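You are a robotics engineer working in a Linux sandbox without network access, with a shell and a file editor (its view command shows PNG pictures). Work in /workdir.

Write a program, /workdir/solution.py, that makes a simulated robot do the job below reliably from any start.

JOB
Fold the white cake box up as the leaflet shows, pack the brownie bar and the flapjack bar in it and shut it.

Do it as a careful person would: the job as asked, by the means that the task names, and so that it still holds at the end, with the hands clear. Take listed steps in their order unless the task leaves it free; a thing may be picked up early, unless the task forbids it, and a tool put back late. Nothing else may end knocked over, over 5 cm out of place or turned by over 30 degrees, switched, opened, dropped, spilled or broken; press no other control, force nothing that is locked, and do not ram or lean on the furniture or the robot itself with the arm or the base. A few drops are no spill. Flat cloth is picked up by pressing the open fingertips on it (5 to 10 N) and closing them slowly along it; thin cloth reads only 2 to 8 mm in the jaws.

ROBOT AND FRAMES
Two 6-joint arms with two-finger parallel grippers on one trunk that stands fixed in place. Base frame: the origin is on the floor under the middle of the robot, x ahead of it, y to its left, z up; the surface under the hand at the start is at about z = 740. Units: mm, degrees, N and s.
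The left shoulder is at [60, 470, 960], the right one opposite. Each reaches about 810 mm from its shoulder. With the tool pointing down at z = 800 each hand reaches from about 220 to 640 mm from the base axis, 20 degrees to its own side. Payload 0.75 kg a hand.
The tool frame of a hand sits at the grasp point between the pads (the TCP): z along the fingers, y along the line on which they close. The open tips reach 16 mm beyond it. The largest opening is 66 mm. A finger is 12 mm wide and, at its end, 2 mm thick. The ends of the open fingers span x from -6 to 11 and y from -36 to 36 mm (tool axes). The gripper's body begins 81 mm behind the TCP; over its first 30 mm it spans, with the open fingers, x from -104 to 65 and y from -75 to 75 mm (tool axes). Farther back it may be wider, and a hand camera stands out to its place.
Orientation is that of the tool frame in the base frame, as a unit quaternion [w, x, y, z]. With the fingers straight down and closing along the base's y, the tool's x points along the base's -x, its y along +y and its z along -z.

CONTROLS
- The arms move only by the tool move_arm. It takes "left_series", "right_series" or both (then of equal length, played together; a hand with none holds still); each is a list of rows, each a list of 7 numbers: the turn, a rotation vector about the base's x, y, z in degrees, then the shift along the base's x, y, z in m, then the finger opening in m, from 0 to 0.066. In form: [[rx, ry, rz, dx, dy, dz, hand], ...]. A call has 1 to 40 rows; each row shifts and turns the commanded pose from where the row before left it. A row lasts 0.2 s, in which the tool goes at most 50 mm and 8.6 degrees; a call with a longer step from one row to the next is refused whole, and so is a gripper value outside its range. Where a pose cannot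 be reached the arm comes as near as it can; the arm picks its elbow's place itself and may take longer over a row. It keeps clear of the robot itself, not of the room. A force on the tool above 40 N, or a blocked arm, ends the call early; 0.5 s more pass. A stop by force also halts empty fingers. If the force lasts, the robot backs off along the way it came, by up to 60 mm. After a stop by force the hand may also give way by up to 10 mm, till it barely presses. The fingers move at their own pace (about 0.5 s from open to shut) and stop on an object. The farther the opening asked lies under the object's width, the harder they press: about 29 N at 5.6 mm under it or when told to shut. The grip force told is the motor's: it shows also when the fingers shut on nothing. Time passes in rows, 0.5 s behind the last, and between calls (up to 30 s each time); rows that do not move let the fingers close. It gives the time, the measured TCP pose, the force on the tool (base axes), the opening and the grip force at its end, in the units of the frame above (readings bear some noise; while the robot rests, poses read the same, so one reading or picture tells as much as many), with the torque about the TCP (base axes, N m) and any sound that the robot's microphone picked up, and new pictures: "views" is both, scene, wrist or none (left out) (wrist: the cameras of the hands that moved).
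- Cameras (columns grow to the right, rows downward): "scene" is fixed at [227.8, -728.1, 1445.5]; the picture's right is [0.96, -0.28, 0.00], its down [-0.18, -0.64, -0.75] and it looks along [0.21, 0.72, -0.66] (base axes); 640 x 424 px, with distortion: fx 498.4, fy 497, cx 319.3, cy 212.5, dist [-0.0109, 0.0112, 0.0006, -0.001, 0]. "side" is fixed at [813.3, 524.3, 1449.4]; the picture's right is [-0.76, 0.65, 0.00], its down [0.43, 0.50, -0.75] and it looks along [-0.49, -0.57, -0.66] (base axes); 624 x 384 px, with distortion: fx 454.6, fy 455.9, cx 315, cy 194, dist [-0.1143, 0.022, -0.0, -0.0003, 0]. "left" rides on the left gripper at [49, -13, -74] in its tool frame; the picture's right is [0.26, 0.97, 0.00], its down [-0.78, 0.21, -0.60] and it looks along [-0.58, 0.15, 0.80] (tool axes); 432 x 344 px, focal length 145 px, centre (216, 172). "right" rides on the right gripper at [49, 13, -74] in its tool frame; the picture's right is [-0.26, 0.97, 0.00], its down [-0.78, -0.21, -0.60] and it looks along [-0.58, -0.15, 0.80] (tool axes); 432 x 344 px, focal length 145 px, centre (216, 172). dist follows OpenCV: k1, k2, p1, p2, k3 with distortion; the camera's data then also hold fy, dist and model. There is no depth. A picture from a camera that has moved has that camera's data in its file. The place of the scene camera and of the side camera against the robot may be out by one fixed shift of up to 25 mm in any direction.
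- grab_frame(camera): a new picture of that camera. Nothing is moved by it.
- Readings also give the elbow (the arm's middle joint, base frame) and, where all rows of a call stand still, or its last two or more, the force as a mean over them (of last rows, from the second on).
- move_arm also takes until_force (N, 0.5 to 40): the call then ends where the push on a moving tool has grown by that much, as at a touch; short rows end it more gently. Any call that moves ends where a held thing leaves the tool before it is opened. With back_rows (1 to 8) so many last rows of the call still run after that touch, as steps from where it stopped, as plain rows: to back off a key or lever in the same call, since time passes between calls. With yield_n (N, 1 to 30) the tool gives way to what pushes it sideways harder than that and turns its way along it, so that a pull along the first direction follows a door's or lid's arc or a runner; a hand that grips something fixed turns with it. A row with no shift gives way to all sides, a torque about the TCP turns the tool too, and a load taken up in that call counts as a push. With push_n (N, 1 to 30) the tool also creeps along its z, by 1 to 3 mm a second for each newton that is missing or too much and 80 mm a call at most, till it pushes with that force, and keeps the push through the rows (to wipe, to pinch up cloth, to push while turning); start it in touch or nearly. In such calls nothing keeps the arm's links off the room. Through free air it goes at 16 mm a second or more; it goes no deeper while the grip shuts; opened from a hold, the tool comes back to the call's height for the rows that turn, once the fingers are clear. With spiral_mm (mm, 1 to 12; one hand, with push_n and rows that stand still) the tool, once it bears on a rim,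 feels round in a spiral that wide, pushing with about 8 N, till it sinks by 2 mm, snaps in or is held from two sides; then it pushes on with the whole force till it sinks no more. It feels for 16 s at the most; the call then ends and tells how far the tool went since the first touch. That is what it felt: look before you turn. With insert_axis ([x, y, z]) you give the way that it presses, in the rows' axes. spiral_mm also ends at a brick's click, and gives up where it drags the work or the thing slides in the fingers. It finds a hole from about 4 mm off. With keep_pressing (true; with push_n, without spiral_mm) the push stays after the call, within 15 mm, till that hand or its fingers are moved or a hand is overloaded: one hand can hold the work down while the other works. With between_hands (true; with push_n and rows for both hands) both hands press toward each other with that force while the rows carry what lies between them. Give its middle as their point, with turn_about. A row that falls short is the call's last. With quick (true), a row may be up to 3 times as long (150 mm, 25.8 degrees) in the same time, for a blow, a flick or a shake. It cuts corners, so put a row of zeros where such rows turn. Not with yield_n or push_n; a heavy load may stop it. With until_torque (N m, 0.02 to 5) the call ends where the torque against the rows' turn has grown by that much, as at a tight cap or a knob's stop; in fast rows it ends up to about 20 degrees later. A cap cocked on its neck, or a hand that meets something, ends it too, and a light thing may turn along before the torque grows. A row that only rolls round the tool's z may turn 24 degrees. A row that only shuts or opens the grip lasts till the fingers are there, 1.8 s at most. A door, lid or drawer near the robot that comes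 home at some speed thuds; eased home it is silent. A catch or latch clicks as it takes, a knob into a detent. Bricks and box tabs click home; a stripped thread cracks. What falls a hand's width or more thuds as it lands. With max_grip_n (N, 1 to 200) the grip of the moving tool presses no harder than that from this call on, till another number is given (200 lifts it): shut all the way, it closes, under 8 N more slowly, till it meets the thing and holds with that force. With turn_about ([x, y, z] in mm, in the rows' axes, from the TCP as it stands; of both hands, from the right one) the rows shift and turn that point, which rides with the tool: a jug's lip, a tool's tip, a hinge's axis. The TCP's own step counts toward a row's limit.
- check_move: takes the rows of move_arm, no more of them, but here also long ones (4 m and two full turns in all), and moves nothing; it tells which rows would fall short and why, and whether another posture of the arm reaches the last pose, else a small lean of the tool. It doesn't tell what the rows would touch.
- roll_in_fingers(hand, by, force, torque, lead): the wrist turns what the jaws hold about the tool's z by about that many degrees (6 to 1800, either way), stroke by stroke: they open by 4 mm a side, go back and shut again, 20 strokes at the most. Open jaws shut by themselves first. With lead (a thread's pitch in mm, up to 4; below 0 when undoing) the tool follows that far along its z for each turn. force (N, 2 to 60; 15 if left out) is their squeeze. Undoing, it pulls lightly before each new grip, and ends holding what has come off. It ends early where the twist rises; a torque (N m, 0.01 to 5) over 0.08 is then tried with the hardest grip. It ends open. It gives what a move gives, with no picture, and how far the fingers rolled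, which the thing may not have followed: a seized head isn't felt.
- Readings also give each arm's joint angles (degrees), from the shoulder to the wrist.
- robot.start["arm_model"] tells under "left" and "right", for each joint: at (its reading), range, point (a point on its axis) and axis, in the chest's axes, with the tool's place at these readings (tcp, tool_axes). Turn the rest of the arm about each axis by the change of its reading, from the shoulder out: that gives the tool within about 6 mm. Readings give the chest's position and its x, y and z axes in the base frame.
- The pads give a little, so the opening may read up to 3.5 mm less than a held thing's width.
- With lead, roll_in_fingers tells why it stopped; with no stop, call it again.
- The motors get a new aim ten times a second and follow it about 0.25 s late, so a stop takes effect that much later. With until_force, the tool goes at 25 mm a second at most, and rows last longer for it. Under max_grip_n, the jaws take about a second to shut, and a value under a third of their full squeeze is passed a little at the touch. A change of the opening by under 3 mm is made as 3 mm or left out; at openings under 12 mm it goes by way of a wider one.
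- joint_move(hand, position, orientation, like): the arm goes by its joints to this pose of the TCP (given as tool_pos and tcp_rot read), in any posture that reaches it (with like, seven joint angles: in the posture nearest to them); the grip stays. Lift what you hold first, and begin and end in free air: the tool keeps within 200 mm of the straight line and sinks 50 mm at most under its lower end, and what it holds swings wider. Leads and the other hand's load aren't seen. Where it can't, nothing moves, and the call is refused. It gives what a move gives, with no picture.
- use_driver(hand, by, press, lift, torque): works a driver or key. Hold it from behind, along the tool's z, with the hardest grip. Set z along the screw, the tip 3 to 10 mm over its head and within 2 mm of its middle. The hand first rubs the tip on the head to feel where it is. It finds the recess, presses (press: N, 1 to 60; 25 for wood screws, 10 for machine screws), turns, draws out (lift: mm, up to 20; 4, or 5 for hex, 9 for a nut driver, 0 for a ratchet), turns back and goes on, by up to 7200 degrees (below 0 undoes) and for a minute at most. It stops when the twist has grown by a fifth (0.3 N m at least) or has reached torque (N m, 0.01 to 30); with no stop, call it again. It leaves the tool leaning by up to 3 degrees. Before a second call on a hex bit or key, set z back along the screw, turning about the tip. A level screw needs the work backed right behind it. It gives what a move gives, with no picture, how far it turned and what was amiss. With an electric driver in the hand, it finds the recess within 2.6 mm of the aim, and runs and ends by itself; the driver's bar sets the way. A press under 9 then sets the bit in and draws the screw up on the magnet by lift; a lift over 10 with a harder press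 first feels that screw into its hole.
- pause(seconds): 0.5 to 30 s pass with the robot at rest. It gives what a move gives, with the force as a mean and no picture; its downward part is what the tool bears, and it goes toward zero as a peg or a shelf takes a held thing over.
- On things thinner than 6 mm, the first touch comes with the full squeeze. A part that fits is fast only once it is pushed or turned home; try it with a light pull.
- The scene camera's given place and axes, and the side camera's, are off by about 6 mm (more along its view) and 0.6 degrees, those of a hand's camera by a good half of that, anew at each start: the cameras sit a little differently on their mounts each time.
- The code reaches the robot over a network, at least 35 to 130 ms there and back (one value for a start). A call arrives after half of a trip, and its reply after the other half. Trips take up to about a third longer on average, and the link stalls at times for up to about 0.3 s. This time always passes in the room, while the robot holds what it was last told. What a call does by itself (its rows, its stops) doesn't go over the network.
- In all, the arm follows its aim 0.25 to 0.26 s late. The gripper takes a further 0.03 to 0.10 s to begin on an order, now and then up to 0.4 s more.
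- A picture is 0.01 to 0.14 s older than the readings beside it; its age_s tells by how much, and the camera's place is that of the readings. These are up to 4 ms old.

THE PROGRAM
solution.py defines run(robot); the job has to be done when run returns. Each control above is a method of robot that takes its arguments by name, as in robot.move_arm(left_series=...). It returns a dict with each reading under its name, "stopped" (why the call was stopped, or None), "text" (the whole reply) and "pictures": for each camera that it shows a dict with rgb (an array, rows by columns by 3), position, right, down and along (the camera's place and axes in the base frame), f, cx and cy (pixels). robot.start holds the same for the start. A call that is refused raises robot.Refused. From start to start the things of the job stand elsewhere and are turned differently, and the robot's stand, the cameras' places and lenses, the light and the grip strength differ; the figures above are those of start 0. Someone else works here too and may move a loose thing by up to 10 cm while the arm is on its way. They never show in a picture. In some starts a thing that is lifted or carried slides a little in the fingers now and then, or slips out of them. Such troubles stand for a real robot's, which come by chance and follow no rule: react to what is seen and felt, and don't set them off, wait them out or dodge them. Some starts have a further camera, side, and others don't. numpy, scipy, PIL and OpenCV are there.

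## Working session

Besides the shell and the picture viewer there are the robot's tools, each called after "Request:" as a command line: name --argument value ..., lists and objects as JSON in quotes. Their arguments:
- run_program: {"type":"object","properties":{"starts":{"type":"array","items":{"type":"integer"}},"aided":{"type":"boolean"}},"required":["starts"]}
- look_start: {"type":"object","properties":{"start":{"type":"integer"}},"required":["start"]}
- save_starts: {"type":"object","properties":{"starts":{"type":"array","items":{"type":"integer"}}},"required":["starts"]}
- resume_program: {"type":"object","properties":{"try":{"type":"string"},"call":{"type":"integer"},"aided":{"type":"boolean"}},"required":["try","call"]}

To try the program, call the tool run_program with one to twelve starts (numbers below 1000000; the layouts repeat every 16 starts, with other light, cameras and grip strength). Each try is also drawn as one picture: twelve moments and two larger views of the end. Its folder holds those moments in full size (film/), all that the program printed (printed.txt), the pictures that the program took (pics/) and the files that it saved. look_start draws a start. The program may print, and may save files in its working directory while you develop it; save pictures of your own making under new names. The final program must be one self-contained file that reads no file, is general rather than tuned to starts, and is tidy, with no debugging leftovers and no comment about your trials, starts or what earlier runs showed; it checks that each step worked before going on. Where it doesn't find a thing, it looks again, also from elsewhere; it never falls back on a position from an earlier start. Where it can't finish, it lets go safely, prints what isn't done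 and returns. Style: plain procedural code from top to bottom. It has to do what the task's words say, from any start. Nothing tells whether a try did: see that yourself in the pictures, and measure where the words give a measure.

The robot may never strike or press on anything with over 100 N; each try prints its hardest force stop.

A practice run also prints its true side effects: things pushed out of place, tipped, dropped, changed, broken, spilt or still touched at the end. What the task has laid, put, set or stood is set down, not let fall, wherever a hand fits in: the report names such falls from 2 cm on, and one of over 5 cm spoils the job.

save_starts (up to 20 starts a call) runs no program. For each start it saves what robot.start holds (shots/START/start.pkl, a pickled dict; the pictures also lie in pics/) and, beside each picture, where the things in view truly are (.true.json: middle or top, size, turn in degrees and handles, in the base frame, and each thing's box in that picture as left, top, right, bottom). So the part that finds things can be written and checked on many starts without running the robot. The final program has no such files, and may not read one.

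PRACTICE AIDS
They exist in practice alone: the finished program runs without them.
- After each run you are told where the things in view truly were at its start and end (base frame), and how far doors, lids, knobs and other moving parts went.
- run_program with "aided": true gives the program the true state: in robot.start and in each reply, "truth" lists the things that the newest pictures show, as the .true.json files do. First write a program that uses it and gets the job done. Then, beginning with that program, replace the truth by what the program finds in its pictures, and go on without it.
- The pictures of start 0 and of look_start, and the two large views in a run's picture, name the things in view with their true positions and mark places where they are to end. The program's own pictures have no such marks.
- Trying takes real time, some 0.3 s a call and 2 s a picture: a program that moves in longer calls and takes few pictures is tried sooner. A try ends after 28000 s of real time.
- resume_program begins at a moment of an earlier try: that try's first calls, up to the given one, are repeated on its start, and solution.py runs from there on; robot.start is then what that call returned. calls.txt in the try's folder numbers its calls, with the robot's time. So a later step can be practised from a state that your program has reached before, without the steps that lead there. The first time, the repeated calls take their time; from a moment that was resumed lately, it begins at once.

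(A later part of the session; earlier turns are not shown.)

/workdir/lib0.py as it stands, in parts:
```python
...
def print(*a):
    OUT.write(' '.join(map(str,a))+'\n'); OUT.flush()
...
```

```bash
cd /workdir && ls && cat core.py && cat dev.py && cat exp/h.py && cat calfix.py && cat mk.sh out.sh
```

```text
CAL.pkl
__pycache__
ba.py
cal.py
calfix.py
core.py
dev.py
exp
fit0.py
fits.pkl
geo.py
half.npy
kin.py
leaf.py
lib0.py
mk.sh
mont.py
out.sh
pics
plot.py
poses.pkl
rect.py
runs
shots
solution.py
st.py
start0
tips.py
trk.py
trk2.py
trk3.py
trk4.py
v
import numpy as np
import cv2
from scipy.ndimage import map_coordinates
from scipy.optimize import least_squares
from scipy.spatial.transform import Rotation

# ---------------------------------------------------------------- geometry

HANDS = ("left", "right")
TABLE = 740.0
TIP = np.array([3.5, 0.0, 16.0])            # middle of the shut fingers' edge, tool frame
JOINTS = [0, 1, 3, 4, 5, 6]                 # the readings list a fixed joint too
STIFFNESS = np.array([200.0, 260, 230, 70, 150, 70])    # N m per radian at each joint
state = {}


class Failed(Exception):
    """A step could not be done."""


def unit(v):
    v = np.asarray(v, float)
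    return v / np.linalg.norm(v)


def turn(rotvec):
    return cv2.Rodrigues(np.asarray(rotvec, float))[0]


def rotvec(R):
    return Rotation.from_matrix(R).as_rotvec()


def frame(z, y):
    """Tool axes with the fingers along z, closing as nearly along y as can be."""
    z = unit(z)
    y = unit(y - z * np.dot(y, z))
    return np.column_stack([np.cross(y, z), y, z])


def read_pose(reply, hand):
    w, x, y, z = reply[hand + "_tcp_rot"]
    return np.array(reply[hand + "_tool_pos"], float), Rotation.from_quat([x, y, z, w]).as_matrix()


# ---------------------------------------------------------------- arm model

def forward(arm, q):
    """TCP, tool axes, joint points and joint axes at the joint angles q."""
    R, t, points, axes = np.eye(3), np.zeros(3), np.empty((6, 3)), np.empty((6, 3))
    for i in range(6):
        points[i], axes[i] = R @ arm["point"][i] + t, R @ arm["axis"][i]
        R = R @ turn(arm["axis"][i] * (q[i] - arm["at"][i]))
        t = points[i] - R @ arm["point"][i]
    return R @ arm["tcp"] + t, R @ arm["axes"], points, axes


def inverse(arm, p, R, q):
    """Joint angles near q for a pose, and the distance that is left."""
    q = q.copy()
    for _ in range(40):
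        p0, R0, points, axes = forward(arm, q)
        error = np.concatenate([p - p0, 200 * cv2.Rodrigues(R @ R0.T)[0].ravel()])
        if np.abs(error).max() < 0.01:
            break
        J = np.vstack([np.cross(axes, p0 - points).T, 200 * axes.T])
        step = np.linalg.solve(J.T @ J + np.eye(6), J.T @ error)
        q = np.clip(q + step * min(1, 0.4 / (np.abs(step).max() + 1e-12)), *arm["range"].T)
    return q, np.linalg.norm(error)


def gravity(arm, q):
    """Rough torque of the arm's own weight at each joint, N m."""
    p, R, points, axes = forward(arm, q)
    masses = ((1, 0.8, 0.3 * points[1] + 0.7 * points[2]), (2, 0.32, (points[2] + points[3]) / 2),
              (3, 0.41, 0.3 * points[3] + 0.7 * points[4]), (4, 0.12, (points[4] + points[5]) / 2),
              (5, 0.6, p + R @ [-20, 0, -105]))
    torque = np.zeros(6)
    for last, mass, at in masses:
        lever = at - points[:last + 1]
        torque[:last + 1] += 0.00981 * mass * (axes[:last + 1, 1] * lever[:, 0] - axes[:last + 1, 0] * lever[:, 1])
    return torque


def true_pose(arm, q, cal=None):
    """Where the TCP really is at the joint readings q.  cal: joint zeros, tilt and shift of the foot, camera mount."""
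    cal = arm["cal"] if cal is None else cal
    p, R = forward(arm, q + np.radians(cal[:6]))[:2]
    tilt, foot = turn(np.radians(cal[6:9])), arm["point"][1]
    return foot + tilt @ (p - foot) + cal[9:12], tilt @ R


def joints_for(arm, p, R, q):
    """Joint readings at which the TCP really has this pose."""
    cal = arm["cal"]
    tilt, foot, zero = turn(np.radians(cal[6:9])), arm["point"][1], np.radians(cal[:6])
    q, left = inverse(arm, foot + tilt.T @ (p - foot - cal[9:12]), tilt.T @ R, q + zero)
    return q - zero, left


def take_readings(reply):
    for hand in HANDS:
        arm = state[hand]
        if hand + "_tool_pos" in reply:
            q = np.radians(np.array(reply[hand + "_joint angles"])[JOINTS])
            p, R = read_pose(reply, hand)
            for _ in range(2):
                p0, R0, points, axes = forward(arm, q)
                J = np.vstack([np.cross(axes, p0 - points).T, 80 * axes.T])
                q = q + np.linalg.solve(J.T @ J + 1500 * np.eye(6), J.T @ np.r_[p - p0, 80 * rotvec(R @ R0.T)])
            arm["q"], arm["width"] = q, reply[hand + "_width"]
            arm["force"] = np.array(reply[hand + "_wrist_force"])
    return reply


def set_up(robot):
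    state.clear()
    state["robot"] = robot
    start = robot.start
    chest, axes = np.array(start["chest position"], float), np.array(start["chest axes"], float)
    for hand in HANDS:
        model = start["arm_model"][hand]
        state[hand] = {
            "at": np.radians(np.array(model["at"])[JOINTS]),
            "range": np.radians(np.array(model["range"])[JOINTS]),
            "point": np.array(model["point"])[JOINTS] + [0, 0, round(chest[2])],
            "axis": np.array([unit(a) for a in np.array(model["axis"])[JOINTS]]),
            "tcp": np.array(model["tcp"]) + [0, 0, round(chest[2])],
            "axes": Rotation.from_matrix(np.array(model["tool_axes"]).T).as_matrix(),
            "cal": np.zeros(18),
            "lead": np.zeros((2, 6)),
            "opening": float(start[hand + "_width"])}
    take_readings(start)
    for hand in HANDS:
        arm = state[hand]
        arm["aim"] = arm["q"] + dead_band(arm, arm["q"]).mean(0)
        arm["goal"] = true_pose(arm, arm["q"])


# ---------------------------------------------------------------- motion

def dead_band(arm, q):
    """How far the command has to lead each joint to move it down (row 0) and up (row 1)."""
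    torque = gravity(arm, q)
    sag = -torque * [0, 0.21, 0.12, 0.5, 0.1, 0]
    friction = np.array([0.18, 0.45 + 0.1 * abs(torque[1]), 0.55, 0.2, 0.27, 0.25])
    return np.radians([sag - friction, sag + friction]) + arm["lead"]


def interpolate(hand, way, step, degrees):
    """Poses in short steps from the hand's last goal through the (position, axes, opening) waypoints."""
    arm = state[hand]
    (p0, R0), w0, poses = arm["goal"], arm["opening"], []
    for p, R, w in way:
        p, R, w = p0 if p is None else np.asarray(p, float), R0 if R is None else R, w0 if w is None else w
        rv = rotvec(R @ R0.T)
        a, b = p0 + R0 @ TIP, p + R @ TIP
        n = max(1, int(np.ceil(max(np.linalg.norm(b - a) / step, np.degrees(np.linalg.norm(rv)) / degrees) - 1e-6)))
        for t in np.arange(1, n + 1) / n:
            Rt = turn(rv * t) @ R0
            poses.append((a + t * (b - a) - Rt @ TIP, Rt, w))
        p0, R0, w0 = p, R, w
    return poses


def rows_for(hand, poses):
    """move_arm rows that lead the joints through the poses, with their friction fed forward."""
    arm = state[hand]
    q, at, aim, rows = arm["q"], arm["q"].copy(), arm["aim"].copy(), []
    p0, R0 = forward(arm, aim)[:2]
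    way = np.zeros(6)
    for p, R, w in poses:
        q, left = joints_for(arm, p, R, q)
        if left > 3:
            raise Failed("the %s hand can't reach %s" % (hand, np.round(p)))
        band = dead_band(arm, q)
        moved = np.abs(q - at) > np.radians([0.04, 0.05, 0.08, 0.15, 0.1, 0.2])
        way = np.where(moved, np.sign(q - at), way)
        at = np.where(moved, q, at)
        aim = np.where(moved, q + np.where(way > 0, band[1], band[0]), np.clip(aim, at + band[0], at + band[1]))
        p1, R1 = forward(arm, aim)[:2]
        rv = np.degrees(rotvec(R1 @ R0.T))
        n = int(max(np.linalg.norm(p1 - p0) / 48, np.linalg.norm(rv) / 8.4)) + 1
        rows += [[*(rv / n).tolist(), *((p1 - p0) / n / 1000).tolist(), min(66.0, max(0.0, float(w))) / 1000]] * n
        p0, R0 = p1, R1
    return rows, {"aim": aim, "wanted": q, "way": way, "goal": poses[-1][:2], "opening": poses[-1][2]}


def move(left=None, right=None, step=25.0, degrees=6.0, free=True, **options):
    """Move the hands through their waypoints; in free air the friction estimate learns from the result."""
    series, plans = {}, {}
    for hand, way in (("left", left), ("right", right)):
        if way is not None:
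            way = [way] if isinstance(way, tuple) else way
            series[hand], plans[hand] = rows_for(hand, interpolate(hand, way, step, degrees))
    count = max(len(rows) for rows in series.values()) + 1
    for hand, rows in series.items():
        rows += [[0.0] * 6 + [rows[-1][6]]] * (count - len(rows))
    views = options.pop("views", None)
    for first in range(0, count, 40):
        if views and first + 40 >= count:
            options["views"] = views
        reply = take_readings(state["robot"].move_arm(
            **{hand + "_series": rows[first:first + 40] for hand, rows in series.items()}, **options))
        if reply["stopped"]:
            break
    for hand, plan in plans.items():
        arm = state[hand]
        arm.update(plan)
        if reply["stopped"]:
            arm["aim"] = arm["q"] + dead_band(arm, arm["q"]).mean(0)
            arm["goal"] = true_pose(arm, arm["q"])
        elif free:
            miss = np.clip(plan["wanted"] - arm["q"], -0.03, 0.03)
            arm["lead"] += miss * np.where(plan["way"] == [[-1], [1]], 0.8, 0.4) * (plan["way"] != 0)
    return reply


def bear(hand, force):
    """Let the fingertips, where they now touch, push with this force."""
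    arm = state[hand]
    p, R, points, axes = forward(arm, arm["q"])
    lead = np.cross(axes, p + R @ TIP - points) @ force / 1000 / STIFFNESS
    band = dead_band(arm, arm["q"])
    aim = arm["q"] + lead + band.mean(0) + np.clip(lead / 0.003, -1, 1) * (band[1] - band[0]) / 2
    (p0, R0), (p1, R1) = forward(arm, arm["aim"])[:2], forward(arm, aim)[:2]
    row = [*(np.degrees(rotvec(R1 @ R0.T)) / 4).tolist(), *((p1 - p0) / 4000).tolist(), arm["opening"] / 1000]
    take_readings(state["robot"].move_arm(**{hand + "_series": [row] * 4}))
    arm["aim"], arm["goal"] = aim, true_pose(arm, arm["q"])


def tip_of(hand):
    p, R = true_pose(state[hand], state[hand]["q"])
    return p + R @ TIP


def miss_of(hand):
    p, R = state[hand]["goal"]
    return tip_of(hand) - (p + R @ TIP)


def settle(*hands, within=1.2, tries=4):
    """Repeat the last goal till the fingertips are on it."""
    for _ in range(tries):
        off = [hand for hand in hands if np.linalg.norm(miss_of(hand)) > within]
        if not off:
            break
        move(**{hand: (None, None, None) for hand in off})

# ---------------------------------------------------------------- development helpers
import pickle, time
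np.set_printoptions(precision=1, suppress=True, linewidth=200)
OUT = open('out.txt', 'w'); LOG = []; NCALL = [0]
def say(*a):
    OUT.write(' '.join(map(str, a)) + '\n'); OUT.flush()
def truth(r):
    t = r.get('truth', [])
    if isinstance(t, dict): t = t['things']
    return {a['name'].replace('white cake box ', '').replace('white cake ', ''): a for a in t}
SHORT = {'right side': 'RS', 'left side': 'LS', 'right front ear': 'RFE', 'left front ear': 'LFE', 'right back ear': 'RBE', 'left back ear': 'LBE', 'front wall': 'FW', 'wall top': 'WT', 'inner wall': 'IW', 'back wall': 'BW', 'lid': 'LID', 'right lid wing': 'RW', 'left lid wing': 'LW', 'lid flap': 'LF'}
def angles(r):
    t = truth(r); b = t.get('box', {})
    return f"box {b.get('centre')} {b.get('yaw')} {b.get('tilt')} " + ' '.join(f"{s}={t[k]['now']:.0f}" for k, s in SHORT.items() if k in t and abs(t[k]['now']) > 0.6)
class Spy:
    def __init__(s, robot): s.robot = robot; s.start = robot.start; s.Refused = robot.Refused
    def __getattr__(s, n):
        def f(**k):
            r = getattr(s.robot, n)(**k); NCALL[0] += 1
            if r.get('pictures'): LOG.append((NCALL[0], r))
            if r.get('stopped'): say('  STOP', NCALL[0], r['stopped'][:150])
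            if 'sound' in r.get('text', '') or 'click' in r.get('text', ''): say('  SOUND', NCALL[0], [l for l in r['text'].split('\n') if 'sound' in l or 'click' in l])
            s.last = r
            return r
        return f
def tell(tag, *hands):
    r = state['robot'].last
    say(f"#{NCALL[0]} {tag}", *[f"{h[0].upper()} tip={to_box(tip_of(h))} miss={state['box'][1].T @ miss_of(h)} F={(state['box'][1].T @ state[h]['force']).round()} q5={np.degrees(state[h]['q'][4]):.0f}" for h in hands], angles(r) if r.get('pictures') else '')
def dump():
    pickle.dump(LOG, open('log.pkl', 'wb'))
    pickle.dump({k: v for k, v in state.items() if k != 'robot'}, open('state.pkl', 'wb'))
def check(name):
    pickle.dump((NCALL[0], {k: v for k, v in state.items() if k != 'robot'}), open(f'cp_{name}.pkl', 'wb')); say('CHECKPOINT', name, NCALL[0])
def resume(robot, path):
    robot = Spy(robot); d = pickle.load(open('/workdir/runs/' + path, 'rb'))
    if isinstance(d, tuple): NCALL[0], d = d
    state.update(d); state['robot'] = robot; robot.last = robot.start
    return robot
def set_box(x,y,yaw): state['box']=(np.array([x,y,TABLE]),turn([0,0,np.radians(yaw)]))
def to_box(p): return state['box'][1].T@(p-state['box'][0])
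def at(p,z,y,w=None,side=0):
    c,B=state['box']; R=B@frame(z,y); ww=w if w is not None else 0
    return (c+B@np.array(p,float)-R@(TIP+[0,side*ww/2,0]),R,w)
def begin10(robot):
    robot=Spy(robot); set_up(robot)
    for h in HANDS: state[h]['cal']=np.array(CALFIX[10,h]); state[h]['goal']=true_pose(state[h],state[h]['q'])
    set_box(425,-81,-4.5); return robot
def rebox():
    r=state['robot'].grab_frame(camera='scene'); t=truth(r); b=t['box']; yaw=b['yaw']+180
    if 'lid' in t and abs(t['lid']['now'])<5 and abs(t['back wall']['now'])<5:
        v=np.array(b['centre'])-t['lid']['centre']; yaw=np.degrees(np.arctan2(-v[0],v[1]))
    set_box(*b['centre'][:2],yaw); say('  rebox',angles(r))
def press(hand,p,z,y,w=0,force=18):
    p=np.array(p,float)
    move(**{hand:at([*p[:2],p[2]+50],z,y,w)}); move(**{hand:at([*p[:2],p[2]+10],z,y,w)},step=8); settle(hand,within=1.5,tries=2)
    move(**{hand:at([*p[:2],p[2]-2],z,y,w)},step=3,free=False); tell('touch',hand)
    bear(hand,[0,0,-force]); tell('press',hand)
CALFIX={(10, 'right'): [-0.22, -0.32, -0.51, 1.12, -1.19, 2.76, 0.1, 0.39, -0.22, -7.32, 0.12, 0.26, 1.44, 4.82, 0.35, -0.16, 0.39, -0.8], (10, 'left'): [0.39, 0.17, 0.04, -2.43, -0.63, 0.47, 0.18, -0.09, -0.39, -2.03, -0.23, 0.85, 1.63, -1.81, 0.21, -0.34, -0.15, -0.08], (15, 'right'): [-0.14, 0.03, -0.11, 1.58, -1.41, 2.07, 0.07, -0.19, -0.14, -2.76, 0.17, 1.92, -5.38, -0.4, 6.45, 0.54, 0.19, 0.18], (15, 'left'): [0.47, 0.08, -0.11, -2.91, -2.25, 0.21, -0.04, 0.2, -0.47, -3.77, -0.78, 1.47, 0.09, -0.38, -1.34, 0.09, -0.35, -1.57]}
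#!/bin/bash
cat "$@" > /workdir/solution.py; python3 -m py_compile /workdir/solution.py
#!/bin/bash
d=$(ls -d /workdir/runs/* | tail -1); echo $d; cat $d/out.txt
```

View /workdir/start0/pics/000_scene.png

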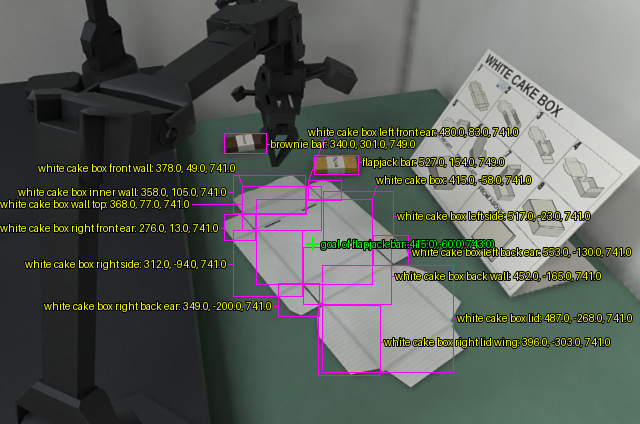

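```bash
cd /workdir && ls exp v pics runs && cat exp/e10.py exp/e11.py && ./out.sh && cat fit0.py
```

```text
exp:
e1.py
e10.py
e11.py
e2.py
e3.py
e4.py
e5.py
e6.py
e7.py
e8.py
e9.py
h.py

pics:

runs:
002_start10
003_start10
004_start10
004_start15
005_start10
006_start10
007_start10
008_start10
009_start10
010_start10
011_start10
012_start10

v:
a.png
b.png
blank.png
leaf.png
sc0.png
sc1.png
sc2.png
sc3.png
def run(robot):
    robot=begin10(robot)
    try:
        press('left',[45,45,5],[0.3,-0.6,-1],[-1,0,0],force=24)
        Y=-10
        for tilt,over,sp,w,sd in ((0.3,7,5,66,-1),(0.3,14,4,66,-1),(0.08,12,4,66,-1),(0.6,12,4,66,-1),(0.8,12,4,66,-1),(0.6,12,4,0,0)):
            rebox(); say('VARIANT',tilt,over,sp,w)
            z,y=[tilt,0.,-1],[1,0,tilt]
            P=lambda x,h: at([x,Y,h],z,y,w,sd)
            move(right=P(-150,50)); move(right=P(-142,12),step=8); settle('right',tries=2)
            move(right=P(-142,0),step=3,free=False); tell('down','right')
            move(right=P(-135+over,1),step=2,free=False,views='both'); tell('in','right')
            r=53.5-over
            for aa in ((5,10,15),(20,25,30,35)):
                r_=move(right=[P(-81.5-r*np.cos(a),3+53.5*np.sin(a)) for a in np.radians(aa)],step=sp,free=False,views='both'); tell(f'a','right')
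            if truth(r_).get('right side',{'now':99})['now']>15: break
            move(right=[P(-130,50)],step=8)
    finally: dump()
def run(robot):
    robot=resume(robot,'011_start10/state.pkl'); NCALL[0]=33
    try:
        Y=-10; z,y=[0.08,0.,-1],[1,0,0.08]
        P=lambda x,h: at([x,Y,h],z,y,66,-1)
        move(right=[P(-112,33),P(-100,36)],step=4,free=False,views='both'); tell('a','right')
        for x,h in ((-84,36),(-66,32),(-52,22),(-46,12)):
            move(right=P(x,h),step=3,free=False,views='both'); tell(f'fold','right')
            move(right=[P(-82,36),P(-125,36)] if x>-80 else P(-135,36),step=5,free=False,views='both'); tell(f'free','right')
            r=robot.pause(seconds=10); rebox()
            move(right=[P(-125,25),P(-100,30),P(-84,36)],step=5,free=False)
        move(right=P(-125,36),step=5,free=False)
        for i in range(3): robot.pause(seconds=30); rebox()
    finally: dump()
/workdir/runs/012_start10
#34 a R tip=[-87.6  -6.8  36. ] miss=[-20.5   3.2  -2.6] F=[-24. -20.   9.] q5=55 box [427.0, -78.0, 741.0] 177.0 0 RS=39
#35 fold R tip=[-59.   -5.5  39.3] miss=[-7.9  4.5  0.6] F=[-13. -11.   4.] q5=56 box [428.0, -78.0, 741.0] 177.0 0 RS=74
#36 free R tip=[-103.4   -9.2   38.6] miss=[-1.3  0.8  0. ] F=[ 9. 14. -6.] q5=52 box [428.0, -78.0, 741.0] 177.0 0 RS=36
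  rebox box [428.0, -78.0, 741.0] 177.0 0 RS=36
#40 fold R tip=[-39.2  -5.8  36. ] miss=[-6.1  4.2  1.4] F=[-15. -15.   6.] q5=58 box [428.0, -78.0, 741.0] 177.0 0 RS=110
#41 free R tip=[-93.3 -10.   38.8] miss=[-1.2  0.   0.2] F=[10. 15. -6.] q5=53 box [428.0, -78.0, 741.0] 177.0 0 RS=55
  rebox box [428.0, -78.0, 741.0] 177.0 0 RS=55
#45 fold R tip=[-28.   -7.3  26.7] miss=[-8.9  2.7  2.1] F=[-19. -18.   9.] q5=58 box [428.0, -77.0, 741.0] 177.0 0 RS=137 RFE=-5 RBE=-5
#46 free R tip=[-92.1  -9.9  38. ] miss=[ 0.   0.1 -0.7] F=[10. 15. -6.] q5=53 box [428.0, -77.0, 741.0] 177.0 0 RS=71 RFE=-1 RBE=-1
  rebox box [428.0, -77.0, 741.0] 177.0 0 RS=71 RFE=-1 RBE=-1
  STOP 50 stopped in row 16 (right hand): the force on the tool passed its limit at 40 N (the readings are from after the stop); the commanded pose is now the m
#50 fold R tip=[-27.  -6.  23.] miss=[0. 0. 0.] F=[-1.  1.  6.] q5=59 box [428.0, -77.0, 741.0] 177.0 0 RS=143 RFE=-20 RBE=-20
#51 free R tip=[-92.2 -11.1  34.5] miss=[-0.1 -1.1 -4.2] F=[ 8. 14. -5.] q5=53 box [430.0, -78.0, 742.0] 178.0 0 RS=78 RFE=-6 RBE=-6
  rebox box [430.0, -78.0, 742.0] 178.0 0 RS=78 RFE=-6 RBE=-6
  rebox box [436.0, -78.0, 742.0] 177.0 0 RS=78 RFE=-6 RBE=-6
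  rebox box [436.0, -78.0, 742.0] 177.0 0 RS=78 RFE=-6 RBE=-6
  rebox box [436.0, -78.0, 742.0] 177.0 0 RS=78 RFE=-6 RBE=-6
import numpy as np,pickle,cv2,sys
from scipy.spatial.transform import Rotation as Rot
from scipy.optimize import least_squares
from scipy.ndimage import map_coordinates
from kin import *
HALF=np.array([(0,199.5),(28,199.5),(28,202.5),(62,202.5),(62,199.5),(76.5,199.5),(79.5,146.3),(83,142.5),(123,142.5),(133.5,123),(133.5,84),(135,84),(135,-84),(133.5,-84),(133.5,-123),(123,-142.5),(83,-142.5),
 (77,-145),(90,-152),(105,-168),(122,-198),(122,-278),(77,-296),(77,-303),(72,-303),(60,-347),(0,-347)],float)
def samples(H,ds=6):
    out=[]
    for i in range(len(H)-1):
        a,b=H[i],H[i+1]; L=np.linalg.norm(b-a)
        if L<10: continue
        for t in np.linspace(2.5/L,1-2.5/L,max(2,int(L/ds))):
            for m in (1,-1): out.append((i,t,m))
    return np.array(out)
def pts(H,sm,z=2.5):
    i=sm[:,0].astype(int); t=sm[:,1:2]; a=H[i]; b=H[i+1]; d=(b-a)/np.linalg.norm(b-a,axis=1)[:,None]
    n=np.c_[-d[:,1],d[:,0]]; M=np.c_[sm[:,2],np.ones(len(sm))]
    return np.c_[(a+t*(b-a))*M,np.full(len(sm),z)],np.c_[n*M,np.zeros(len(sm))],np.c_[d*M,np.zeros(len(sm))]
def proj(p,C,Rc,P):
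    q=(P-C)@Rc; z=np.maximum(q[:,2],1e-3); x=q[:,0]/z; y=q[:,1]/z
    if 'dist' in p:
        k1,k2,p1,p2,k3=p['dist']; r=np.minimum(x*x+y*y,1.5); g=1+k1*r+k2*r*r+k3*r**3
        x,y=x*g+2*p1*x*y+p2*(r+2*x*x),y*g+p1*(r+2*y*y)+2*p2*x*y
    return np.c_[p['f']*x+p['cx'],p.get('fy',p['f'])*y+p['cy']]-0.5
def feats(p):
    im=p['rgb'].astype('f4'); b=cv2.GaussianBlur(im,(0,0),1.2)
    g=np.log((b[...,1]+4)/(b[...,0]+4)); L=b.mean(2)
    ref=np.median(g[L>np.percentile(L,92)]); g-=ref
    return cv2.GaussianBlur(im[...,0],(0,0),0.6),(g>0.14)&(L>25),(abs(g)<0.08)&(L>0.55*np.percentile(L,95))
def measure(p,F,C,Rc,P,N,T,rng):
    red,green,white=F; u=proj(p,C,Rc,P); t=proj(p,C,Rc,P+T)-u; t/=np.linalg.norm(t,axis=1)[:,None]+1e-9
    n=np.c_[-t[:,1],t[:,0]]; n*=np.sign(((proj(p,C,Rc,P+N)-u)*n).sum(1))[:,None]
    s=np.arange(-rng-4,rng+4.01,.5); xy=u[:,None]+s[None,:,None]*n[:,None]
    get=lambda im,o: map_coordinates(im.astype('f4'),[xy[...,1].clip(-9,2000),xy[...,0].clip(-9,2000)],order=o,cval=0)
    r=get(red,1); G=get(green,0); Wt=get(white,0); d=(r[:,7:-9]-r[:,9:-7])*G[:,16:]*Wt[:,:-16]
    k=d.argmax(1).clip(1,d.shape[1]-2); i=np.arange(len(k)); a,b,c=d[i,k-1],d[i,k],d[i,k+1]
    ok=(b>8)&(a>0)&(c>0)&(b>=a)&(b>=c)
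    off=s[k+8]+.5*np.clip(.5*(a-c)/np.minimum(a-2*b+c,-1e-6),-1,1)
    return ok,u+off[:,None]*n,n
def cam(p): return p['position'].copy(),Rot.from_matrix(np.c_[p['right'],p['down'],p['along']]).as_matrix()
def fitcam(p,c,B,H=HALF):
    F=feats(p); sm=samples(H); P,N,T=pts(H,sm); P=c+P@B.T; N=N@B.T; T=T@B.T; C0,R0=cam(p); x=np.zeros(6)
    piv=C0+R0[:,2]*90
    def ap(x):
        D=Rot.from_rotvec(x[3:]/100).as_matrix(); return piv+D@(C0-piv)+x[:3],D@R0
    for rng,sc in ((22,6),(14,3),(8,2),(5,1),(3,.5),(3,.4)):
        ok,m,n=measure(p,F,*ap(x),P,N,T,rng)
        if ok.sum()<25: return None
        f=lambda x: np.r_[((proj(p,*ap(x),P[ok])-m[ok])*n[ok]).sum(1),x*0.02*sc]
        r=least_squares(f,x,loss='cauchy',f_scale=sc); x=r.x
    return dict(cam=ap(x),x=x,sm=sm[ok],m=m[ok],n=n[ok],rms=np.median(abs(r.fun))*1.48,p={k:v for k,v in p.items() if k!='rgb'})
def boxpose(s):
    c,ex,ey=pickle.load(open('poses.pkl','rb'))[s]; return np.r_[c,740.],np.array([[ex[0],ey[0],0],[ex[1],ey[1],0],[0,0,1]])
if __name__=='__main__':
    res=[]
    import os
    H=np.load('half.npy') if os.path.exists('half.npy') else HALF
    for s in (10,15):
        c,B=boxpose(s); LOG=pickle.load(open(f'runs/004_start{s}/log.pkl','rb')); prev=None
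        for k,(tag,r,cmd) in enumerate(LOG):
            for h in ('left','right'):
                if tag=='pose' and h in r.get('pictures',{}):
                    f=fitcam(r['pictures'][h],c,B,H)
                    if f: f.update(s=s,h=h,k=k,c=c,B=B,r={a:b for a,b in r.items() if a!='pictures'},cmd=cmd[h],prev=jq(LOG[k-1][1],h)); res.append(f)
                    if f and len(res)%6==0: print(s,h,k,len(f['m']),round(f['rms'],2),f['x'][:3],f['x'][3:]*.573)
    pickle.dump(res,open('fits.pkl','wb')); print(len(res),np.median([f['rms'] for f in res]))
```

```bash
cd /workdir && cat cal.py tips.py mont.py && cat shots/10/pics/000_scene.true.json | head -c 3500; python3 -c "
import pickle
p=pickle.load(open('poses.pkl','rb'));print(p)"
```

```text
from fit0 import *
res=[f for f in pickle.load(open('fits.pkl','rb')) if f['rms']<.25 and len(f['m'])>70]
def grav(A,q):
    # gravity torque shapes at the joints from a rough mass layout
    p,R,J=A.fk(q); ax=J[3:].T; out=np.zeros(6)
    Rm=np.eye(3); t=np.zeros(3); P=[]
    for i in range(6):
        P.append(Rm@A.pt[i]+t); Ri=Rot.from_rotvec(A.ax[i]*(q[i]-A.at[i])).as_matrix(); t=Rm@(A.pt[i]-Ri@A.pt[i])+t; Rm=Rm@Ri
    ms=[(1,.8,.3*P[1]+.7*P[2]),(2,.32,.5*P[2]+.5*P[3]),(3,.41,.3*P[3]+.7*P[4]),(4,.12,.5*(P[4]+P[5])),(5,.6,p+R@[-20,0,-105])]
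    for k,m,c in ms:
        for j in range(k+1): out[j]+=ax[j]@np.cross(c-P[j],[0,0,-9.81*m])/1000
    return out
def model(A,f,x):
    q=f['q']; dq=np.radians(x[:6]+x[6:12]*f['g']+x[12:18]*f['sg']+x[30:36]*np.tanh(f['g']/.05))
    p,R,_=A.fk(q+dq); D=Rot.from_rotvec(np.radians(x[24:27])).as_matrix(); o=A.pt[1]
    p=o+D@(p-o)+x[27:30]; R=D@R
    return p+R@(f['co']+x[18:21]),R@Rot.from_rotvec(np.radians(x[21:24])).as_matrix()@f['cr']
if __name__=='__main__':
  for s in (10,15):
    st=pickle.load(open(f'shots/{s}/start.pkl','rb'))
    for h in ('right','left'):
        A=Arm(st,h); F=[f for f in res if f['s']==s and f['h']==h]
        for f in F:
            p,R=pose(f['r'],h); C,Rc=cam(f['p']); f['co']=R.T@(C-p); f['cr']=R.T@Rc; f['q']=A.ik(p,R,jq(f['r'],h)); f['g']=grav(A,f['q']); f['sg']=np.sign(f['q']-f['prev'])
        print(s,h,len(F),'co',np.mean([f['co'] for f in F],0),np.std([f['co'] for f in F],0))
        for name,idx in (('off+cam',[*range(6),*range(18,24)]),('+base',[*range(6),*range(18,30)]),('off+cam+grav',[*range(6),7,8,9,10,*range(18,24)]),('+grav+base',[*range(6),7,8,9,10,11,*range(18,30)]),('+back',[*range(6),7,8,9,10,11,*range(12,30)]),('+gsign',[*range(6),7,8,9,10,11,*range(12,30),33,34,35])):
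            def fun(y):
                x=np.zeros(36); x[idx]=y; o=[]
                for f in F:
                    C,Rc=model(A,f,x); o.append(np.r_[(C+Rc[:,2]*100)-(f['cam'][0]+f['cam'][1][:,2]*100),np.degrees(Rot.from_matrix(Rc@f['cam'][1].T).as_rotvec())*3])
                return np.r_[np.ravel(o),y*.1]
            r=least_squares(fun,np.zeros(len(idx)),loss='soft_l1'); e=r.fun[:6*len(F)].reshape(-1,6); x=np.zeros(36); x[idx]=r.x
            print('  ',name,'rms',e[:,:3].std(0),e[:,3:].std(0)/3)
            if name in('+grav+base','+gsign'): print('      off',x[:6],'grav',x[6:12],'back',x[12:18],'\n      cam',x[18:24],'base',x[24:30],x[33:])
from cal import *
idx=[*range(6),7,8,9,10,*range(12,30)]
CAL={}; tiles=[]
for s in (10,15):
    st=pickle.load(open(f'shots/{s}/start.pkl','rb')); LOG=pickle.load(open(f'runs/004_start{s}/log.pkl','rb'))
    for h in ('right','left'):
        A=Arm(st,h); F=[f for f in res if f['s']==s and f['h']==h]
        for f in F:
            p,R=pose(f['r'],h); C,Rc=cam(f['p']); f['co']=R.T@(C-p); f['cr']=R.T@Rc; f['q']=A.ik(p,R,jq(f['r'],h)); f['g']=grav(A,f['q']); f['sg']=np.sign(f['q']-f['prev'])
        def fun(y):
            x=np.zeros(36); x[idx]=y; o=[]
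            for f in F:
                C,Rc=model(A,f,x); o.append(np.r_[(C+Rc[:,2]*100)-(f['cam'][0]+f['cam'][1][:,2]*100),np.degrees(Rot.from_matrix(Rc@f['cam'][1].T).as_rotvec())*3])
            return np.r_[np.ravel(o),y*.1]
        r=least_squares(fun,np.zeros(len(idx)),loss='soft_l1'); x=np.zeros(36); x[idx]=r.x
        co=np.mean([f['co'] for f in F],0); cr=Rot.from_matrix([f['cr'] for f in F]).mean().as_matrix()
        print(s,h,co,cr.T.round(3).tolist(),np.degrees(Rot.from_matrix([f['cr']@cr.T for f in F]).as_rotvec()).std(0),F[0]['p']['f'])
        C=co+x[18:21]; Rc=Rot.from_rotvec(np.radians(x[21:24])).as_matrix()@cr; CAL[s,h]=(x,C,Rc)
        for w in (66,0):
            ims=[r['pictures'][h]['rgb'] for t,r,c in LOG if t=='pose' and h in r['pictures'] and c[h][2]==w]
            im=np.max(ims,0)*.5+.5*np.median(ims,0); im=(255*(im/255)**.6).astype('u1'); K=4; x0,x1=(140,300) if w else (180,250)
            im=cv2.resize(im[125:205,x0:x1,::-1],None,fx=K,fy=K,interpolation=cv2.INTER_CUBIC)
            for sg in (1,-1):
                P=np.array([[-6,sg*w/2,16],[11,sg*w/2,16],[0,sg*w/2,16],[0,sg*w/2,0.]]); u=(proj(F[0]['p'],C,Rc,P)+.5-[x0,125])*K
                for a,c in zip(u,[(0,0,255),(255,0,0),(0,255,0),(0,255,255)]): cv2.circle(im,tuple(a.astype(int)),2,c,-1)
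            tiles.append(im)
pickle.dump(CAL,open('CAL.pkl','wb'))
cv2.imwrite('v/a.png',np.vstack([np.hstack(tiles[:4]),np.hstack(tiles[4:])]))
import sys,cv2,numpy as np
# mont.py out cols scale files...
out,cols,sc=sys.argv[1],int(sys.argv[2]),float(sys.argv[3])
ims=[]
for f in sys.argv[4:]:
    crop=None
    if '@' in f: f,c=f.split('@'); crop=list(map(int,c.split(',')))
    im=cv2.imread(f)
    if crop: im=im[crop[1]:crop[3],crop[0]:crop[2]]
    im=(255*(im/255.)**0.7).astype('u1')
    im=cv2.resize(im,None,fx=sc,fy=sc,interpolation=cv2.INTER_CUBIC if sc>1 else cv2.INTER_AREA)
    cv2.putText(im,f.split('/')[-1][:-4],(3,12),0,0.42,(0,255,255),1); ims.append(im)
h=max(i.shape[0] for i in ims); w=max(i.shape[1] for i in ims)
M=np.zeros((h*((len(ims)+cols-1)//cols),w*cols,3),'u1')
for k,i in enumerate(ims): M[k//cols*h:k//cols*h+i.shape[0],k%cols*w:k%cols*w+i.shape[1]]=i
cv2.imwrite(out,M)
{"time_s": 0.0, "things": [{"name": "white cake box", "centre": [425.0, -81.0, 741.0], "size": [163.0, 173.0, 3.0], "yaw": 176.0, "tilt": 0, "foot_top_z": [740.0, 743.0], "box": [264, 169, 366, 252]}, {"name": "brownie bar", "centre": [322.0, 174.0, 749.0], "size": [46.0, 100.0, 18.0], "yaw": -9.0, "tilt": 0, "foot_top_z": [740.0, 758.0], "box": [232, 287, 287, 335]}, {"name": "white cake box inside", "top": [425.0, -83.0, 743.0], "size": [136.0, 136.0], "yaw": 176.0}, {"name": "flapjack bar", "centre": [457.0, 212.0, 749.0], "size": [46.0, 100.0, 18.0], "yaw": -56.0, "tilt": 0, "foot_top_z": [740.0, 758.0], "box": [175, 265, 229, 295]}, {"name": "white cake box right side", "centre": [317.0, -73.0, 741.0], "moves": "turns", "axis": [0.08, 1.0, 0.0], "pivot": [344.0, -75.0, 741.0], "now": -0.0, "shut_open": [90.0, 0.0], "box": [309, 211, 381, 269]}, {"name": "white cake box right back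 ear", "centre": [309.0, -185.0, 741.0], "handles": [[311.0, -208.0, 741.0]], "moves": "turns", "axis": [-1.0, 0.08, 0.0], "pivot": [310.0, -156.0, 741.0], "now": 0.0, "shut_open": [90.0, 0.0], "box": [366, 199, 395, 225]}, {"name": "white cake box inner wall", "centre": [439.0, 91.0, 741.0], "handles": [[440.0, 109.0, 741.0]], "moves": "turns", "axis": [1.0, -0.08, 0.0], "pivot": [437.0, 65.0, 741.0], "now": -0.0, "shut_open": [90.0, 0.0], "box": [228, 221, 286, 282]}, {"name": "white cake box back wall", "centre": [417.0, -194.0, 741.0], "moves": "turns", "axis": [-1.0, 0.08, 0.0], "pivot": [419.0, -168.0, 741.0], "now": -0.0, "shut_open": [90.0, 0.0], "box": [320, 160, 381, 210]}, {"name": "white cake box right front ear", "centre": [326.0, 39.0, 741.0], "handles": [[332.0, 61.0, 741.0]], "moves": "turns", "axis": [1.0, -0.08, 0.0], "pivot": [323.0, 10.0, 741.0], "now": -0.0, "shut_open": [90.0, 0.0], "box": [289, 253, 324, 282]}, {"name": "white cake box wall top", "centre": [436.0, 61.0, 741.0], "moves": "turns", "axis": [1.0, -0.08, 0.0], "pivot": [436.0, 58.0, 741.0], "now": -0.0, "shut_open": [90.0, 0.0], "box": [243, 219, 288, 268]}, {"name": "white cake box front wall", "centre": [434.0, 32.0, 741.0], "moves": "turns", "axis": [1.0, -0.08, 0.0], "pivot": [432.0, 5.0, 741.0], "now": -0.0, "shut_open": [90.0, 0.0], "box": [244, 206, 309, 268]}, {"name": "white cake box right lid wing", "centre": [311.0, -298.0, 741.0], "handles": [[293.0, -309.0, 741.0]], "moves": "turns", "axis": [0.08, 1.0, 0.0], "pivot": [331.0, -296.0, 741.0], "now": 0.0, "shut_open": [90.0, 0.0], "box": [382, 165, 433, 199]}, {"name": "white cake box left side", "centre": [533.0, -90.0, 741.0], "moves": "turns", "axis": [-0.08, -1.0, 0.0], "pivot": [507.0, -88.0, 741.0], "now": -0.0, "shut_open":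 [90.0, 0.0], "box": [251, 158, 318, 205]}, {"name": "white cake box lid", "centre": [408.0, -302.0, 741.0], "moves": "turns", "axis": [-1.0, 0.08, 0.0], "pivot": [414.0, -221.0, 741.0], "now": 0.0, "shut_open": [90.0, 0.0], "box": [337, 131, 426, 197]}, {"name": "white cake box left back ear", "centre": [524.0, -202.0, 741.0], "handles": [[512.0, -224.0, 741.0]], "moves": "turns", "axis": [-1.0, 0.08, 0.0], "pivot": [527.0, -173.0, 741.0], "now": 0.0, "shut_open": [90.0, 0.0], "box": [305, 150, 336, 169]}, {"name": "white cake box left front ear", "centre": [542.0, 23.0, 741.0], "handles": [[533.0, 46.0, 741.0]], "moves": "turns", "axis": [1.0, -0.08, 0.0], "pivot": [540.0, -7.0, 741.0], "now": -0.0, "shut_open": [90.0, 0.0], "box": [239, 192, 264, 219]}]}{0: (array([415., -58.]), array([0.94537298, 0.32599068]), array([-0.32599068,  0.94537298])), 1: (array([371., -75.]), array([0.90033119, 0.43520541]), array([-0.43520541,  0.90033119])), 2: (array([ 419., -128.]), array([0.91900434, 0.39424742]), array([-0.39424742,  0.91900434])), 3: (array([361., -89.]), array([0.95827468, 0.28584898]), array([-0.28584898,  0.95827468])), 4: (array([449., -41.]), array([ 0.86672958, -0.49877834]), array([0.49877834, 0.86672958])), 7: (array([ 342., -123.]), array([0.88668182, 0.46238009]), array([-0.46238009,  0.88668182])), 8: (array([ 388., -192.]), array([0.96753063, 0.25275379]), array([-0.25275379,  0.96753063])), 9: (array([292., -20.]), array([0.87041082, 0.49232612]), array([-0.49232612,  0.87041082])), 10: (array([425., -81.]), array([ 0.99689254, -0.07877352]), array([0.07877352, 0.99689254])), 11: (array([358., -59.]), array([ 0.9246781 , -0.38074981]), array([0.38074981, 0.9246781 ])), 12: (array([ 343., -166.]), array([ 0.93963474, -0.34217913]), array([0.34217913, 0.93963474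])), 13: (array([ 364., -102.]), array([ 0.91659375, -0.39981983]), array([0.39981983, 0.91659375])), 14: (array([ 395., -107.]), array([ 0.93843596, -0.34545324]), array([0.34545324, 0.93843596])), 15: (array([448., -91.]), array([0.99937662, 0.03530407]), array([-0.03530407,  0.99937662]))}
```

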